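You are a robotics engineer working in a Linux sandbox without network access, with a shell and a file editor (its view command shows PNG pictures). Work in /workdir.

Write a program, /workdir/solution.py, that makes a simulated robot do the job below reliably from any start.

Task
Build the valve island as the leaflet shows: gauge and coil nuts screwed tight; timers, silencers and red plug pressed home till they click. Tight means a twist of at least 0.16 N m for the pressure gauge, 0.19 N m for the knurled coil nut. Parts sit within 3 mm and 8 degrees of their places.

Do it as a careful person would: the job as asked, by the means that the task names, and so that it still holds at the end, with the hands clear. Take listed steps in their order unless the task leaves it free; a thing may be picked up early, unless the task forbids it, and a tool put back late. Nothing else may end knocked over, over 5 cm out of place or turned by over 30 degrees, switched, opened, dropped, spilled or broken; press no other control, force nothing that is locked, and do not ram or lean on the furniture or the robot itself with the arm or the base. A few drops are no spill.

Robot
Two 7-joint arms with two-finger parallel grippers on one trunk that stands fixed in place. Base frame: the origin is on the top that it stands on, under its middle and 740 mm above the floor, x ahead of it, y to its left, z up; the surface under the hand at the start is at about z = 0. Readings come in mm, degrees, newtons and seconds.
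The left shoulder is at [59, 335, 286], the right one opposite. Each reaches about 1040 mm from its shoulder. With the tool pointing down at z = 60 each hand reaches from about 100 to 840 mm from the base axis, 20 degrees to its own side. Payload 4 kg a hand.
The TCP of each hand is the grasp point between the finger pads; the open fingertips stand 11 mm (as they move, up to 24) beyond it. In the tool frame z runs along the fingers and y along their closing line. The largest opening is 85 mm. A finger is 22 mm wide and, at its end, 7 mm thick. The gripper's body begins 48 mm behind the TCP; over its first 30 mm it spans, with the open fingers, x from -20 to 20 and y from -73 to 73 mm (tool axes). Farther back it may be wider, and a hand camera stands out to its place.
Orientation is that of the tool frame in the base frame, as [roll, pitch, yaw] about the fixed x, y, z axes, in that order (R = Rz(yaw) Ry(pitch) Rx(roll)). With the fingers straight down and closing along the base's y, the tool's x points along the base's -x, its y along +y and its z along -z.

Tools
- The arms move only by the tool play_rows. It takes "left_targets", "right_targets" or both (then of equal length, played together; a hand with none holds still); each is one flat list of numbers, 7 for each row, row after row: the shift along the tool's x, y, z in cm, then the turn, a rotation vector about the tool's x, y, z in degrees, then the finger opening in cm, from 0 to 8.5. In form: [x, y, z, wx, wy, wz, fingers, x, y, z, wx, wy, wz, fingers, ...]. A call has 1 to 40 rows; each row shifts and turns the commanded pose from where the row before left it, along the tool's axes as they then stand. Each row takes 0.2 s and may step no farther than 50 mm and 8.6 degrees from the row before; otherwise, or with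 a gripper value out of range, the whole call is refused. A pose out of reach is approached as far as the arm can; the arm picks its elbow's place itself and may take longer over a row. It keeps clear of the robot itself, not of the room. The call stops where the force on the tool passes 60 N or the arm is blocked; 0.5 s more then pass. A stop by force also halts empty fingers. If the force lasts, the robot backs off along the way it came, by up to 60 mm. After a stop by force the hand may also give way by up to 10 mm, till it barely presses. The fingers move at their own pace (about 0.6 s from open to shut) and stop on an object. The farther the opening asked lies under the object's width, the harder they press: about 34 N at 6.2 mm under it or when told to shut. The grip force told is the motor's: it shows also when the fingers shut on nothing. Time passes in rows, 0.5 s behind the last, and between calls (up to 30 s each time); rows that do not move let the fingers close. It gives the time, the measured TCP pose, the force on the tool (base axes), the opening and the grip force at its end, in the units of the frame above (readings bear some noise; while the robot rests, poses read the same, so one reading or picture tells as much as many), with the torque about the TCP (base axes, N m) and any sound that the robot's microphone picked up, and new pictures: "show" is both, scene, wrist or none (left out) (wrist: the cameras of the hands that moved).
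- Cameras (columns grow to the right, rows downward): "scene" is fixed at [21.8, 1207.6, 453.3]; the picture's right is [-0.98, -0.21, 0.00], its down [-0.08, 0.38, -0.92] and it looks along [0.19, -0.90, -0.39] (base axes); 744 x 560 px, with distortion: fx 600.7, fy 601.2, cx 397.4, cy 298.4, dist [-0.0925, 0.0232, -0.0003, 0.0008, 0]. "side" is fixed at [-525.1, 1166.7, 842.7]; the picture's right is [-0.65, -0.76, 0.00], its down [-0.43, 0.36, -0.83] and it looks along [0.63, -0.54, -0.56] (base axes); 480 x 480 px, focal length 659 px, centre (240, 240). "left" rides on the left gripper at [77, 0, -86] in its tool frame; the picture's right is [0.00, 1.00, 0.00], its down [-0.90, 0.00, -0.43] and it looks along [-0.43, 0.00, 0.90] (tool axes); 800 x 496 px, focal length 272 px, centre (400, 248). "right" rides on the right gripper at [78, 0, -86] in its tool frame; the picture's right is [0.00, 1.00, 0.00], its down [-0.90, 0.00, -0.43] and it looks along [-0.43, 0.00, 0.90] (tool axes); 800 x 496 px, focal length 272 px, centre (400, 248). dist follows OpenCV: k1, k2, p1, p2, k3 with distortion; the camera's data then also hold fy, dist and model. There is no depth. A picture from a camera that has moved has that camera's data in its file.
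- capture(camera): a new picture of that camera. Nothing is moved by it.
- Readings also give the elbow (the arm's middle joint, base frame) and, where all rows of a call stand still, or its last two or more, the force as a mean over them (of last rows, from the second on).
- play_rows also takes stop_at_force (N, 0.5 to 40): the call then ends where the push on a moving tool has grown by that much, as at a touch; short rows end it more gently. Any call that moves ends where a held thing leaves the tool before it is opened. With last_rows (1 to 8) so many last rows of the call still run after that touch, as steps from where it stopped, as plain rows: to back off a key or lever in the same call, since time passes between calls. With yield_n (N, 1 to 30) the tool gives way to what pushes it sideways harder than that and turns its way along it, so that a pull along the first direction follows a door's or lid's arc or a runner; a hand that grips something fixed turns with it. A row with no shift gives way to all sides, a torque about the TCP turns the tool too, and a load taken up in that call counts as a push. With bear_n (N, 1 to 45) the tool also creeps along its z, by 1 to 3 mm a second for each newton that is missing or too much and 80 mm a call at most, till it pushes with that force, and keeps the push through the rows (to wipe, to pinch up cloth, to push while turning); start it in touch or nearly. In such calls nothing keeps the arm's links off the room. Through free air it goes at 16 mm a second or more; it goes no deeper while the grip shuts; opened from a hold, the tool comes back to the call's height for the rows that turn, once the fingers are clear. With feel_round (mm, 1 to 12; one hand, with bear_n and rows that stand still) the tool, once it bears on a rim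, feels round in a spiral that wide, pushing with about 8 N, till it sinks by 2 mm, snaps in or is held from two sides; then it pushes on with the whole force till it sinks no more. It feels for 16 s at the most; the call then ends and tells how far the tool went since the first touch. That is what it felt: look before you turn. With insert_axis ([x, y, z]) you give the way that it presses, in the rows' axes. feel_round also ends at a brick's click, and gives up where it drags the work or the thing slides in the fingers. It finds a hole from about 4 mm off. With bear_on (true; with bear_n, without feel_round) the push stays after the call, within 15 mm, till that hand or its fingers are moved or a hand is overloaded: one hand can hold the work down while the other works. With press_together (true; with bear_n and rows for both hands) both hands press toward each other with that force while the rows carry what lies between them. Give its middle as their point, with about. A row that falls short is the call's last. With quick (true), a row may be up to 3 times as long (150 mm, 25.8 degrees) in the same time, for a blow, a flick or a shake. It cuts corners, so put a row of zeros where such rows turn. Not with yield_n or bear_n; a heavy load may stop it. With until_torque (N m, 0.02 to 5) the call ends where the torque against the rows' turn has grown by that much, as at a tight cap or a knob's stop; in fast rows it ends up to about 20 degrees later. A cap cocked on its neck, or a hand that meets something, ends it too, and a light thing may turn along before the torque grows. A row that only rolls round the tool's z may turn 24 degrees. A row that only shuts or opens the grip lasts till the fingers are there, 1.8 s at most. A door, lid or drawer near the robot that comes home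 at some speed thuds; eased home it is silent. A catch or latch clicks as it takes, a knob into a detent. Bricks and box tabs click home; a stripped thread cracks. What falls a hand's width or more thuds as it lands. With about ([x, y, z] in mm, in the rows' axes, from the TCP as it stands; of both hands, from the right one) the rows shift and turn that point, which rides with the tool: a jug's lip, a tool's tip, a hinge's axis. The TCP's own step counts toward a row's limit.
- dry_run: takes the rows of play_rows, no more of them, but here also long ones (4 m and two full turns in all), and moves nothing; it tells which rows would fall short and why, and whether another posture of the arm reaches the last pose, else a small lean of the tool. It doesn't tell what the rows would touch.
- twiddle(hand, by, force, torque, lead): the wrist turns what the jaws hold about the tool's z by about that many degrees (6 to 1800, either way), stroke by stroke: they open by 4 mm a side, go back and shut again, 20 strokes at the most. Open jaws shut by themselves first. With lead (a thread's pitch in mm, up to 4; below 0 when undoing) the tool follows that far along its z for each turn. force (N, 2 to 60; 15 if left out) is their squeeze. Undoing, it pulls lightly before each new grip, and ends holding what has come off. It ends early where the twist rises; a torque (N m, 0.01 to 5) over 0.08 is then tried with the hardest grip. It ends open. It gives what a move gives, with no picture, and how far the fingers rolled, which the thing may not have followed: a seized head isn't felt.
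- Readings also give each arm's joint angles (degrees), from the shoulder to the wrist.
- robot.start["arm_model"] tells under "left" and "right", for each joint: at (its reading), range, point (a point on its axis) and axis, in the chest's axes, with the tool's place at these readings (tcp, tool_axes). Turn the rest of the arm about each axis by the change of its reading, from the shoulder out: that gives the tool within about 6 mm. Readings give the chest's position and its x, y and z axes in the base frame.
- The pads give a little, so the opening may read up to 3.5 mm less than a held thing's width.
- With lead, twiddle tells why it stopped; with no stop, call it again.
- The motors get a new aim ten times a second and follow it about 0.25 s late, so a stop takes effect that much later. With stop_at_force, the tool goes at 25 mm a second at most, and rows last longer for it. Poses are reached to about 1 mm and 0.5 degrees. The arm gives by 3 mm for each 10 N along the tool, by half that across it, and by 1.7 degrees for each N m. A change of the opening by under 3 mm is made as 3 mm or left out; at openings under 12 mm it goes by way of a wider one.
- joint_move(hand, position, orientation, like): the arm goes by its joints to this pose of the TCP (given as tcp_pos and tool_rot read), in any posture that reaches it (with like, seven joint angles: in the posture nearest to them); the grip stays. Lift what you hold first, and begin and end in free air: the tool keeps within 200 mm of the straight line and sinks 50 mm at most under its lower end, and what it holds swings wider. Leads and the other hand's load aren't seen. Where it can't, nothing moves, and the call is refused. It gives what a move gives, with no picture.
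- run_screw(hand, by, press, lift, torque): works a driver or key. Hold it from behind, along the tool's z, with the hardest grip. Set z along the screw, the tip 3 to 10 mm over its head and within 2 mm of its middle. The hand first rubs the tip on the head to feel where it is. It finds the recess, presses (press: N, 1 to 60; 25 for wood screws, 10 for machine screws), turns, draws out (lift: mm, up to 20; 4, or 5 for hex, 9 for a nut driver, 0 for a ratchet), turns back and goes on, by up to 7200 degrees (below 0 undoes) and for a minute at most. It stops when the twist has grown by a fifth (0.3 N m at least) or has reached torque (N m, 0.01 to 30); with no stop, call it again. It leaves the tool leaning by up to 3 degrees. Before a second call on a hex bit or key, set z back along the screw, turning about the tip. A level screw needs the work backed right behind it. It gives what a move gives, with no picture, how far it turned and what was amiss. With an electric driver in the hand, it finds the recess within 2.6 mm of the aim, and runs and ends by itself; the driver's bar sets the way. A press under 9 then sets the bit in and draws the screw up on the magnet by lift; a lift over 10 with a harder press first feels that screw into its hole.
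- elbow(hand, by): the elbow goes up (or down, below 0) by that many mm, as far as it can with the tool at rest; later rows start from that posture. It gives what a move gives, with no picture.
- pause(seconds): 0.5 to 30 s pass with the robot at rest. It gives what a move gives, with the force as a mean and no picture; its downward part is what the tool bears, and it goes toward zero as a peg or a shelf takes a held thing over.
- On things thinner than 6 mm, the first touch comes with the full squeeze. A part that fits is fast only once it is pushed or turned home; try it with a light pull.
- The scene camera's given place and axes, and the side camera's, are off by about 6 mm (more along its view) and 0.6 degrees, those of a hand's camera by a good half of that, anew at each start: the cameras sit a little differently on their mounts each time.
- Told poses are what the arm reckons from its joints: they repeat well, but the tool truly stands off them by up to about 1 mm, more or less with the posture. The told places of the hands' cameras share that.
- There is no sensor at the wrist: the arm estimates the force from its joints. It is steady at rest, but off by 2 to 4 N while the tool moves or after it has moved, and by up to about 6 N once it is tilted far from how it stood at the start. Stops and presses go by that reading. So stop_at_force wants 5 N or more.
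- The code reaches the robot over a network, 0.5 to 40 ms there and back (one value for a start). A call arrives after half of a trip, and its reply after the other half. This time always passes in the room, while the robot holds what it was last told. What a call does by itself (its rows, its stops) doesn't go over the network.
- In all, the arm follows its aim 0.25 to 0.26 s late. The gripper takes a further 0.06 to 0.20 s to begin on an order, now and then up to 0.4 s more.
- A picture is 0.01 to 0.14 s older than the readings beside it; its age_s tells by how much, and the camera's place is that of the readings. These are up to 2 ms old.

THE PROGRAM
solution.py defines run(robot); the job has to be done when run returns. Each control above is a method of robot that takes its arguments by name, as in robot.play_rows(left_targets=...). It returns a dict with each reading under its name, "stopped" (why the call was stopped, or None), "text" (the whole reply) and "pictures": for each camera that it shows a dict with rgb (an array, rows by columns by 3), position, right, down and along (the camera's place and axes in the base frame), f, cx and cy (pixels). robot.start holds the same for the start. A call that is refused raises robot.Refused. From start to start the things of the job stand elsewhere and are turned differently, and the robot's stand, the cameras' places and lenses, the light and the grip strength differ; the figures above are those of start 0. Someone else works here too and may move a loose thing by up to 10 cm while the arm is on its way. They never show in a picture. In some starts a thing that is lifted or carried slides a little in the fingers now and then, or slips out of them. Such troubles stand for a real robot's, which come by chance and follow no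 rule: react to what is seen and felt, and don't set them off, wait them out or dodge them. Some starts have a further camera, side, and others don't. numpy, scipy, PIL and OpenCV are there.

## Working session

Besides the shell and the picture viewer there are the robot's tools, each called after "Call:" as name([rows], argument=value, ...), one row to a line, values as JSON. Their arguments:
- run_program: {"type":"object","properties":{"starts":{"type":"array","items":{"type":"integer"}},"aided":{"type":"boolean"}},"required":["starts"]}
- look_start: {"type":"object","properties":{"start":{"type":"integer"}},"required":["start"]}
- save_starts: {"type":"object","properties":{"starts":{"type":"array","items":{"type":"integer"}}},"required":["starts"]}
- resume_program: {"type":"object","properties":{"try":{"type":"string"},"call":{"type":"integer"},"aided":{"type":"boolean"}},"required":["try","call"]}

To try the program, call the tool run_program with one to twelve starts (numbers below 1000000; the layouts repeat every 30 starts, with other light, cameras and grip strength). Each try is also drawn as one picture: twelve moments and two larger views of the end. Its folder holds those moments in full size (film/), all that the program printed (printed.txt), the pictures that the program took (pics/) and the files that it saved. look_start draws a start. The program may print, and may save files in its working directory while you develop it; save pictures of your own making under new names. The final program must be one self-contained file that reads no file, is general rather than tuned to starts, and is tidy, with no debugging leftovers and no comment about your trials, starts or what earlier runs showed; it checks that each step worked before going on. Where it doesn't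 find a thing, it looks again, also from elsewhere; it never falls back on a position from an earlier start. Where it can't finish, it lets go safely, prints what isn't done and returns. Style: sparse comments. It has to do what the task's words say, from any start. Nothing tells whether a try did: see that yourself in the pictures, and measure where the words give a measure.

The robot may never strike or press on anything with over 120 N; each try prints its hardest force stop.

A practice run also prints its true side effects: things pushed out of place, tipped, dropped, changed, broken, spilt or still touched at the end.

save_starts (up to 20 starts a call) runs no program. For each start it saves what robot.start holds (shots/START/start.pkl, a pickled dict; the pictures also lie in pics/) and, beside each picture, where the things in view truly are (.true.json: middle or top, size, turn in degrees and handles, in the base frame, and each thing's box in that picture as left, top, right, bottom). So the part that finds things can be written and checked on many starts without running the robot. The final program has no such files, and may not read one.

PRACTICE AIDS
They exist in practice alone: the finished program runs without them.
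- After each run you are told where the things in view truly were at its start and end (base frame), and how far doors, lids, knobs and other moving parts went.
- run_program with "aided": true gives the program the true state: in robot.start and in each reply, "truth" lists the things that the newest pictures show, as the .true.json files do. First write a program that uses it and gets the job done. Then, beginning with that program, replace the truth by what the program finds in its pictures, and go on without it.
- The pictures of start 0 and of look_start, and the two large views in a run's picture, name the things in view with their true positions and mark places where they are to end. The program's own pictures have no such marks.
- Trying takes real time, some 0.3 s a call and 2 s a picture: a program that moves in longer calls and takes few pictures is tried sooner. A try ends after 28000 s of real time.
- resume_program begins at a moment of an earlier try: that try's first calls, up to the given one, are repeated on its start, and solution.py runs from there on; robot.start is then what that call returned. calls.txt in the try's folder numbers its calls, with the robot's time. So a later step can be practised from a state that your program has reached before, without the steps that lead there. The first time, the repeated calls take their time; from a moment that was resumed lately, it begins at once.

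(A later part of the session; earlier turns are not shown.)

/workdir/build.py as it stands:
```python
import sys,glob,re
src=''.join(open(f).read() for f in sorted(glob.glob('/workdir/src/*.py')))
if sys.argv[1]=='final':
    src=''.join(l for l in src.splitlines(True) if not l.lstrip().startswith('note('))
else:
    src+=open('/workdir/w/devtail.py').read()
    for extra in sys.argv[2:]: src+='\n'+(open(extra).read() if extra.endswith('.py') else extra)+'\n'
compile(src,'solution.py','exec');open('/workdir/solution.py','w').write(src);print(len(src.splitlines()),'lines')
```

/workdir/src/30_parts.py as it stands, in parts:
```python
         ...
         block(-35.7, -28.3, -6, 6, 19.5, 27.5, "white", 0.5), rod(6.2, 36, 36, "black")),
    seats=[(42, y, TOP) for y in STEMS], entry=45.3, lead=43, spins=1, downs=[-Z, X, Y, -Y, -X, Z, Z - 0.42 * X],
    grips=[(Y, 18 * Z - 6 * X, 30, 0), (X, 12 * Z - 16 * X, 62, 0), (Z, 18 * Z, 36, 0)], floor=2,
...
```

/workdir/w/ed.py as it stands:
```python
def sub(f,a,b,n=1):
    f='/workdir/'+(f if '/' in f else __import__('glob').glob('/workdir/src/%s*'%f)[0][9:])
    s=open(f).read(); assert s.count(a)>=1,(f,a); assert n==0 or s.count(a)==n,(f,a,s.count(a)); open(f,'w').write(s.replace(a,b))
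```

```bash
cd /workdir; for r in 39 46 42 47; do echo "#### $r"; grep -v '^     ' runs/032_start$r/log.txt | grep -B${B:-26} "find its way\|isn't between\|didn't get to" | grep -v 'rests\|^local\|^trouble' | cut -c1-185; done | head -150
```

```text
#### 39
   . 304 t704 l n1 [203.8,651.9,90.4] e [0.6,-0.3,0.1] 0.4 F [-0.5,2.4,-0.1] Tz -0.08 w 15.60 q [-107,50,-24,100,-16,65,142]
   . 305 t705 l n3 [202.9,652.0,83.3] e [-0.1,-0.4,-0.5] 0.4 F [-1.5,2.5,0.6] Tz 0.05 w 15.60 q [-107,51,-24,100,-16,64,142]
   . 306 t705 l n1 [202.7,653.5,80.7] e [-0.3,1.1,0.4] 0.4 F [-1.9,1.8,0.7] Tz 0.09 w 15.60 q [-107,51,-24,100,-16,64,142]
   . 307 t707 l n10 [202.6,653.6,80.4] e [-0.4,1.2,10.6] 0.4 F [-2.0,1.7,1.1] Tz 0.08 w 15.60 q [-107,51,-24,100,-16,64,142] STOP the force on the tool changed by as 
enter [-0.39,1.16,2.55] 
   . 308 t708 l n9 [202.7,653.3,80.4] e [-0.3,0.9,10.6] 0.0 F [-1.6,2.0,0.8] Tz 0.05 w 15.60 q [-107,51,-24,100,-16,64,142] STOP the force on the tool changed by as 
enter [-0.29,0.86,2.55] 
   . 309 t709 l n9 [202.5,653.5,80.4] e [-0.5,1.1,10.6] 0.0 F [-1.3,1.7,0.8] Tz 0.05 w 15.60 q [-107,51,-24,100,-16,64,142] STOP the force on the tool changed by as 
enter [-0.49,1.06,2.55] 
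   . 310 t726 l n3 [202.7,652.8,78.2] e [0.2,-0.7,-2.2] 1.7 F [0.4,0.9,6.0] Tz -0.03 w 15.60 q [-108,52,-25,101,-16,63,142] the left tool went since the first touch: [0.4, -0.7, -2.2]
enter [0.37,0.81,0.42] felt
view 35 <[202.7, 652.8, 78.2] z[0.52, -0.48, -0.7] x[0.51, -0.49, 0.71]> [-0.07,0.16,-0.06] [0.9,0.56,0.32]
   truth in hand [-0.36,1.12,2.58] 135.00 6
in hand [1.21,-0.09,-1.73] [-0.12,-3.41,-0.13] [11.15,10.22,7.09,7.31,6.12,7.75] 
   . 312 t743 l n3 [202.2,652.4,75.5] e [-0.5,-0.4,-0.3] 1.0 F [-1.6,0.5,5.9] Tz -0.11 w 15.60 q [-108,52,-25,100,-15,63,141] the left tool went since the first touch: [-0.5, -0.5, -2.6
enter [-1.88,1.34,-0.2] felt
view 36 <[202.2, 652.4, 75.5] z[0.51, -0.49, -0.71] x[0.5, -0.5, 0.71]> [-0.08,0.15,-0.03] [0.91,0.47,0.51]
   truth in hand [-0.32,0.49,3.24] 129.00 9
in hand [1.48,0.07,-1.84] [0.02,-3.09,0.03] [11.44,10.73,8.8,7.84,7.56,7.93] 
   . 314 t760 l n3 [202.4,655.2,69.3] e [0.2,2.8,-3.8] 3.2 F [-3.6,3.7,4.5] Tz -0.11 w 15.60 q [-108,51,-25,102,-16,59,141] the left tool went since the first touch: [0.5, 2.6, -6.3]
enter [-3.17,6.92,-4.51] felt
view 37 <[202.4, 655.2, 69.3] z[0.51, -0.45, -0.73] x[0.54, -0.49, 0.68]> [-0.04,0.21,-0.03] [0.98,0.47,0.22]
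   truth in hand [-1.53,1.45,2.76] 128.00 29
in hand [-7.64,0.04,8.7] [0.01,-37.5,0.05] [7.05,6.97,5.8,5.52,4.42,7.69] SLID
   . 316 t761 l n1 [215.6,637.6,88.4] e [-0.1,-1.6,-1.9] 0.1 F [-1.4,2.6,-2.9] Tz -0.07 w 15.60 q [-108,48,-26,106,-17,58,140]
!! Trying again: the silencer doesn't find its way in.
--
   truth in hand [0.27,0.26,-0.42] -56.00 0
in hand [0.53,0.18,0.33] [-0.05,0.89,0.1] [12.79,12.66,9.4,8.13,10.89,8.43] 
   . 368 t843 l n1 [227.1,474.3,88.4] e [-0.4,0.6,0.0] 0.2 F [-0.3,-1.0,0.0] Tz -0.13 w 15.60 q [26,51,12,132,39,53,7]
   . 369 t844 l n2 [227.1,473.4,82.3] e [-0.5,0.1,-0.4] 0.2 F [-2.1,-1.3,0.3] Tz -0.30 w 15.60 q [26,52,12,132,39,52,6]
   . 370 t845 l n2 [227.7,473.5,79.6] e [0.1,0.2,0.4] 0.2 F [-2.0,-0.9,-0.5] Tz -0.29 w 15.60 q [26,52,12,131,39,52,6]
   . 371 t847 l n10 [228.0,473.0,68.6] e [0.4,-0.3,-0.1] 0.2 F [-1.5,-1.2,-0.6] Tz -0.23 w 15.60 q [26,54,12,131,39,51,5]
enter [0.45,-0.24,-8.1] 
   . 372 t850 l n12 [227.5,473.7,60.7] e [-0.5,0.7,7.2] 1.3 F [1.3,-2.1,19.2] Tz -0.12 w 15.60 q [26,57,12,130,39,51,4] heard: snap
   . 373 t851 l n1 [227.5,473.6,60.7] e [0.0,-0.1,0.0] 0.2 F [-0.3,1.6,0.5] Tz -0.09 w 15.60 q [26,57,12,130,39,51,4]
let go at -3.55 True
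   . 374 t852 l n1 [227.7,472.6,60.7] e [0.2,-1.1,0.0] 0.2 F [0.2,-1.5,-0.3] Tz -0.13 w 21.30 q [26,57,12,130,39,51,4]
   . 375 t853 l n2 [227.5,472.9,115.8] e [0.0,-0.8,0.1] 0.3 F [-1.5,-0.5,-0.8] Tz -0.34 w 21.30 q [26,47,12,132,38,58,9]
== checkpoint 375 fitted 12 cpu 55
pick left red plug [453.29,758.88,6.52] cost 20.74 <[433.0, 757.5, 29.4] z[0.5, 0.03, -0.87] x[0.86, 0.06, 0.5]> [62.0,48.0,102.0,-64.0,29.0,115.0] None 13.40 10
   . 376 t859 l n24 [435.1,757.1,85.9] e [2.1,-0.4,1.5] 0.5 F [-0.9,2.2,-0.6] Tz -0.22 w 23.90 q [-68,42,-8,101,-46,29,98]
view 45 <[435.1, 757.1, 85.9] z[0.5, 0.03, -0.86] x[0.86, 0.05, 0.5]> [-0.12,0.13,0.07] [0.34,0.91,0.17]
confirm red plug [0.07,-5.2,0.04] 1.94 0.59
   . 378 t860 l n1 [434.3,752.8,72.0] e [1.3,-0.2,0.6] 0.3 F [-3.1,1.7,-0.5] Tz -0.18 w 23.90 q [-69,44,-10,101,-46,28,100]
   . 379 t862 l n6 [433.1,752.7,43.8] e [0.1,-0.3,0.4] 0.3 F [-1.9,1.9,-0.7] Tz -0.21 w 24.40 q [-70,47,-11,102,-49,24,105]
   . 380 t862 l n2 [433.0,753.5,34.8] e [-0.0,0.5,0.4] 0.4 F [-1.6,1.5,-0.8] Tz -0.20 w 23.90 q [-70,48,-12,102,-49,23,106]
   . 381 t863 l n2 [432.7,752.9,29.1] e [-0.3,-0.1,-0.3] 0.3 F [-1.7,1.9,-0.2] Tz -0.18 w 23.90 q [-71,49,-13,102,-50,22,107]
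   . 382 t864 l n1 [432.7,752.9,29.1] e [-0.3,-0.1,-0.3] 0.3 F [-1.7,1.8,-0.2] Tz -0.19 w 0.00 q [-71,49,-13,102,-50,22,107]
   . 383 t866 l n1 [432.7,752.9,29.0] e [-0.3,-0.1,-0.4] 0.3 F [-1.8,2.0,0.0] Tz -0.19 w 22.90 q [-71,49,-13,102,-50,22,107]
!! Trying again: the red plug isn't between the fingers.
#### 46
   . 61 t174 l n2 [363.7,470.5,37.5] e [-0.7,0.4,-0.1] 0.3 F [0.8,0.0,0.4] Tz -0.04 w 40.50 q [-26,32,-1,127,2,21,26]
   . 62 t175 l n1 [365.3,469.9,32.6] e [0.9,-0.2,-0.0] 0.3 F [-0.8,0.5,0.2] Tz -0.03 w 40.50 q [-26,33,-1,127,2,20,26]
   . 63 t176 l n1 [365.3,469.8,32.5] e [0.9,-0.3,-0.1] 0.3 F [-0.7,0.2,0.3] Tz -0.05 w 30.00 q [-26,33,-1,127,2,20,26]
put True <[302.2, 508.7, 32.0] z[-0.0, -0.0, 1.0] x[1.0, -0.0, 0.0]> cost 7.05 <[297.1, 508.7, 64.4] z[0.0, 0.0, -1.0] x[1.0, -0.0, 0.0]> [37.0,25.0,133.0,0.0,22.0,37.0]
   . 64 t178 l n7 [296.7,508.5,121.8] e [-0.4,-0.2,0.1] 0.3 F [0.1,0.1,-2.1] Tz -0.15 w 30.00 q [-37,16,0,129,0,34,37]
view 14 <[296.7, 508.5, 121.8] z[0.0, 0.0, -1.0] x[1.0, -0.0, 0.0]> [0.0,-0.05,0.04] [-0.13,-1.42,0.07]
   truth in hand [-0.8,0.43,-3.35] -90.00 3
in hand [-0.64,0.18,3.67] [0.03,2.29,0.06] [11.76,9.28,8.6,5.8,15.8,13.1] SLID
   . 66 t179 l n1 [297.2,508.4,121.9] e [0.1,-0.3,0.2] 0.2 F [-1.3,0.0,-1.3] Tz -0.03 w 30.00 q [-35,17,1,128,2,37,35]
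   . 67 t180 l n2 [298.3,508.7,119.2] e [-0.5,-0.2,0.2] 0.3 F [-0.4,0.3,-1.5] Tz -0.04 w 30.00 q [-35,18,1,128,2,36,35]
   . 68 t181 l n2 [298.3,509.0,115.4] e [-0.4,0.1,-0.1] 0.3 F [0.5,0.2,-1.6] Tz 0.01 w 30.00 q [-35,18,1,128,2,36,35]
   . 69 t183 l n20 [298.6,508.9,102.3] e [-0.1,-0.0,35.3] 0.3 F [0.5,0.7,-1.5] Tz -0.06 w 30.00 q [-35,20,1,129,2,33,35] STOP the force on the tool changed by as 
enter [-0.1,-0.02,-10.65] 
   . 70 t186 l n15 [299.3,509.0,71.9] e [0.6,0.1,4.9] 0.2 F [0.4,0.9,0.8] Tz -0.08 w 30.00 q [-35,25,1,130,2,26,34] STOP the force on the tool changed by as 
enter [0.47,0.08,-41.07] 
   . 71 t187 l n2 [299.3,509.0,71.8] e [0.5,0.1,4.8] 0.0 F [0.2,1.2,0.7] Tz -0.03 w 30.00 q [-35,25,1,130,2,26,34] STOP the force on the tool changed by as 
enter [0.47,0.08,-41.17] 
   . 72 t205 l n3 [299.5,509.2,71.0] e [0.2,0.2,-0.8] 1.0 F [-2.2,1.4,5.4] Tz 0.02 w 30.00 q [-34,25,2,130,2,27,33] the left tool went since the first touch: [0.3, 0.1, -0.7]
enter [0.24,0.32,-42.01] felt
   . 73 t212 l n3 [300.0,508.5,70.9] e [0.5,-0.7,2.1] 0.7 F [0.1,0.6,0.6] Tz -0.13 w 30.00 q [-33,25,2,130,3,27,31] the left tool went since the first touch: [0.3, -0.7, -0.2] STOP it s
enter [0.49,-0.05,-42.13] felt
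   . 74 t230 l n3 [299.8,509.0,70.8] e [-0.2,0.5,0.1] 1.1 F [0.4,-1.5,2.9] Tz 0.08 w 30.00 q [-34,25,1,130,3,27,33] the left tool went since the first touch: [-0.1, 0.5, 0.0]
enter [0.6,0.15,-42.2] felt
   . 75 t231 l n2 [299.1,509.6,123.2] e [-0.1,0.8,-1.8] 0.4 F [-0.4,0.4,-2.0] Tz -0.09 w 30.00 q [-35,17,1,127,2,38,34]
!! Trying again: the coil doesn't find its way in.
#### 42
   . 233 t552 l n2 [251.9,458.4,151.4] e [-0.6,0.1,0.6] 0.3 F [-3.2,-2.3,-3.0] Tz -0.25 w 35.20 q [-30,4,4,136,0,39,4]
== checkpoint 233 fitted 6 cpu 50
pick right coil nut [5.96,240.36,7.01] cost 76.31 <[19.3, 232.7, 27.9] z[-0.61, 0.35, -0.71] x[-0.61, 0.35, 0.71]> [72.0,54.0,100.0,76.0,46.0,-144.0] None 25 10
   . 234 t555 l n9 [117.4,663.4,399.5] e [-1.6,-1.3,-0.5] 0.5 F [-1.8,-0.7,-2.0] Tz -0.08 w 35.20 q [-54,3,29,87,-2,91,3]
   . 235 t556 r n1 [354.3,-499.7,399.8] e [-0.1,0.4,-0.2] 0.2 F [0.1,-0.3,0.0] Tz 0.20 w 85.10 q [18,3,52,87,-3,91,4]
   . 236 t561 r n24 [303.6,356.4,169.1] e [0.9,0.6,0.1] 0.4 F [-2.1,-0.4,0.1] Tz -0.32 w 85.10 q [50,54,-5,69,-56,51,102]
view 28 <[303.6, 356.4, 169.1] z[-0.38, 0.66, -0.65] x[-0.32, 0.56, 0.76]> [-0.06,0.09,0.11] [1.03,-0.38,0.01]
   . 238 t562 r n2 [282.2,389.7,210.1] e [0.4,-2.2,-1.8] 0.3 F [-2.6,0.6,-2.0] Tz -0.14 w 85.10 q [68,54,19,50,-51,67,78]
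view 29 <[282.2, 389.7, 210.1] z[-0.29, 0.5, -0.82] x[-0.41, 0.71, 0.58]> [0.04,0.13,0.13] [0.45,0.43,0.29]
   . 240 t568 r n24 [262.2,427.1,238.6] e [-0.0,1.4,1.8] 0.3 F [-0.3,0.7,-0.8] Tz 0.06 w 85.10 q [73,62,39,27,-61,82,-117]
view 30 <[262.2, 427.1, 238.6] z[-0.25, 0.43, -0.86] x[0.43, -0.75, -0.5]> [0.27,0.06,-0.1] [1.57,-0.88,-0.31]
   . 242 t570 r n4 [210.6,411.4,235.6] e [-0.1,-0.5,-1.2] 0.1 F [-2.4,0.4,-1.0] Tz -0.09 w 85.10 q [96,52,51,60,-57,60,-137]
view 31 <[210.6, 411.4, 235.6] z[-0.0, 0.5, -0.87] x[0.0, -0.87, -0.5]> [0.23,-0.05,-0.1] [0.79,-1.31,-0.24]
   . 244 t572 r n1 [210.7,411.6,236.5] e [-0.0,-0.3,-0.3] 0.1 F [-2.9,0.0,-1.3] Tz -0.22 w 85.10 q [80,46,11,59,-21,48,-154]
   . 245 t574 r n3 [210.3,471.1,169.4] e [-0.4,-0.2,0.2] 0.1 F [-2.6,-0.2,-1.4] Tz -0.14 w 85.10 q [81,58,12,45,-22,49,-157]
view 32 <[210.3, 471.1, 169.4] z[-0.0, 0.5, -0.87] x[0.0, -0.87, -0.5]> [0.24,-0.06,-0.07] [1.04,-1.31,-0.13]
   . 247 t580 r n27 [263.8,423.1,129.7] e [0.0,-0.1,0.2] 0.2 F [-3.1,0.1,-0.8] Tz -0.21 w 85.10 q [50,68,-44,47,14,52,50]
view 33 <[263.8, 423.1, 129.7] z[-0.28, 0.5, -0.82] x[-0.41, 0.71, 0.57]> [-0.02,0.16,0.06] [0.74,0.27,0.47]
   . 249 t582 r n3 [267.1,415.5,84.7] e [-1.2,0.2,1.6] 0.2 F [-3.0,-0.1,-0.4] Tz -0.13 w 85.10 q [38,76,-55,61,11,32,64]
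view 34 <[267.1, 415.5, 84.7] z[-0.38, 0.66, -0.64] x[-0.32, 0.56, 0.76]> [0.01,0.08,0.1] [1.01,0.03,-0.29]
  guesses [0.28,0.49,0.49,0.49,0.49,0.49,0.27,0.49,0.49,0.49,0.49,0.49]
calibrated <[210.6, 514.3, -0.4] z[-0.0, -0.0, 1.0] x[1.0, 0.0, 0.0]> 0.16 [0.96,1.1,-2.34] [-0.23,-0.14,-0.26] 0.49 [129.79,125.29,120.23]
   . 251 t591 r n1 [267.5,415.3,83.0] e [-0.8,-0.0,-0.1] 0.3 F [-1.8,-1.5,-1.3] Tz -0.28 w 85.10 q [55,65,-8,62,-58,44,103]
   . 252 t597 r n32 [23.1,224.7,112.9] e [3.8,-8.0,30.0] 4.3 F [-2.3,0.2,-1.5] Tz -0.24 w 35.60 q [64,45,-11,100,-57,43,120]
   . 253 t604 r n30 [268.1,417.3,88.1] e [0.6,2.0,5.1] 0.5 F [-2.7,0.3,1.1] Tz -0.38 w 35.60 q [54,65,-12,62,-55,43,102]
!! Trying again: the right hand didn't get to its place.
#### 47
found timer [192.59,-47.32,15.26] <[192.6, -47.4, 0.1] z[0.0, 0.01, 1.0] x[-0.26, 0.97, -0.01]> 0.44
found timer [291.84,136.42,15.29] <[291.9, 136.3, 0.1] z[-0.0, 0.01, 1.0] x[0.74, 0.67, -0.0]> 0.36
found silencer [117.07,138.2,7.77] <[139.5, 147.7, 7.9] z[-0.92, -0.39, -0.01] x[-0.01, -0.0, 1.0]> 0.51
found silencer [124.46,438.83,7.83] <[148.8, 437.9, 7.8] z[-1.0, 0.04, 0.0] x[0.0, -0.0, 1.0]> 0.35
found red plug [278.66,434.01,6.66] <[276.2, 449.6, 4.9] z[0.15, -0.98, 0.11] x[-0.02, 0.11, 0.99]> 0.33
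   . 27 t94 r n10 [234.0,326.6,203.5] e [-0.9,0.8,-1.2] 0.4 F [-1.8,-0.8,-2.9] Tz -0.18 w 85.20 q [62,48,-15,57,-4,63,51]
view 13 <[234.0, 326.6, 203.5] z[-0.17, 0.29, -0.94] x[-0.47, 0.82, 0.34]> [0.02,0.01,-0.0] [0.55,-1.0,-0.24]
   . 29 t98 r n16 [378.1,14.9,147.8] e [0.4,-0.7,-0.2] 0.5 F [-3.2,0.6,-1.9] Tz -0.01 w 85.20 q [50,39,16,85,-20,71,-28]
view 14 <[378.1, 14.9, 147.8] z[-0.26, 0.01, -0.97] x[0.97, 0.0, -0.26]> [0.05,-0.1,-0.01] [-0.96,-0.9,-0.08]
   . 31 t101 r n10 [14.7,207.3,145.7] e [0.5,-1.2,-2.3] 0.3 F [0.6,0.5,-3.1] Tz -0.02 w 85.20 q [109,34,29,98,-35,44,-123]
view 15 <[14.7, 207.3, 145.7] z[-0.13, 0.22, -0.97] x[0.49, -0.84, -0.26]> [0.11,-0.06,-0.07] [-1.32,-0.18,0.1]
   . 33 t109 r n6 [162.9,31.6,145.1] e [-0.5,0.6,0.3] 0.5 F [-1.0,-0.5,-4.1] Tz -0.11 w 85.20 q [96,23,29,114,-14,46,-89]
view 16 <[162.9, 31.6, 145.1] z[0.01, -0.0, -1.0] x[0.87, -0.5, 0.01]> [0.08,-0.03,-0.06] [-1.64,-0.68,-0.12]
   . 35 t112 r n9 [301.9,365.6,125.6] e [0.8,-0.4,-0.0] 0.5 F [-1.6,-1.6,-2.5] Tz 0.05 w 85.20 q [83,59,18,48,-2,60,-45]
view 17 <[301.9, 365.6, 125.6] z[0.29, 0.17, -0.94] x[0.82, 0.47, 0.34]> [0.08,-0.06,0.03] [-1.07,-1.21,-0.31]
   . 37 t116 r n18 [78.2,175.0,123.8] e [0.1,0.1,-1.7] 0.4 F [-1.6,0.8,-1.9] Tz -0.06 w 85.20 q [59,38,-27,99,-3,40,73]
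view 18 <[78.2, 175.0, 123.8] z[-0.29, 0.17, -0.94] x[-0.82, 0.47, 0.34]> [0.06,0.01,0.02] [0.18,-0.44,-0.24]
found pressure gauge [174.28,447.17,21.05] <[173.9, 429.0, 22.1] z[0.02, 1.0, -0.06] x[0.0, 0.06, 1.0]> 0.32
hemmed coil [311.3,306.39,18.19] 5.10 5.10
hemmed coil nut [287.3,199.86,7.02] 5.65 5.65
hemmed timer [235.9,327.88,15.28] 3.73 3.73
hemmed timer [291.84,136.42,15.29] 5.99 5.99
hemmed silencer [117.07,138.2,7.77] 2.64 2.64
== checkpoint 38 fitted 0 cpu 65
pick right pressure gauge [174.28,447.17,21.05] cost 80.73 <[174.7, 467.3, 27.9] z[0.01, 0.37, -0.93] x[0.02, 0.93, 0.37]> [81.0,71.0,40.0,4.0,48.0,-10.0] None 40 5
!! Trying again: the right hand didn't get to its place.
```

```bash
cd /workdir; python - <<'EOF'
exec(open('w/ed.py').read())
sub('30','entry=45.3, lead=43,','entry=45.3, lead=41.5,')
EOF
python build.py dev "MAXFAIL=14"; rm -rf w/src_035; cp -r src w/src_035
```

```text
1749 lines
```

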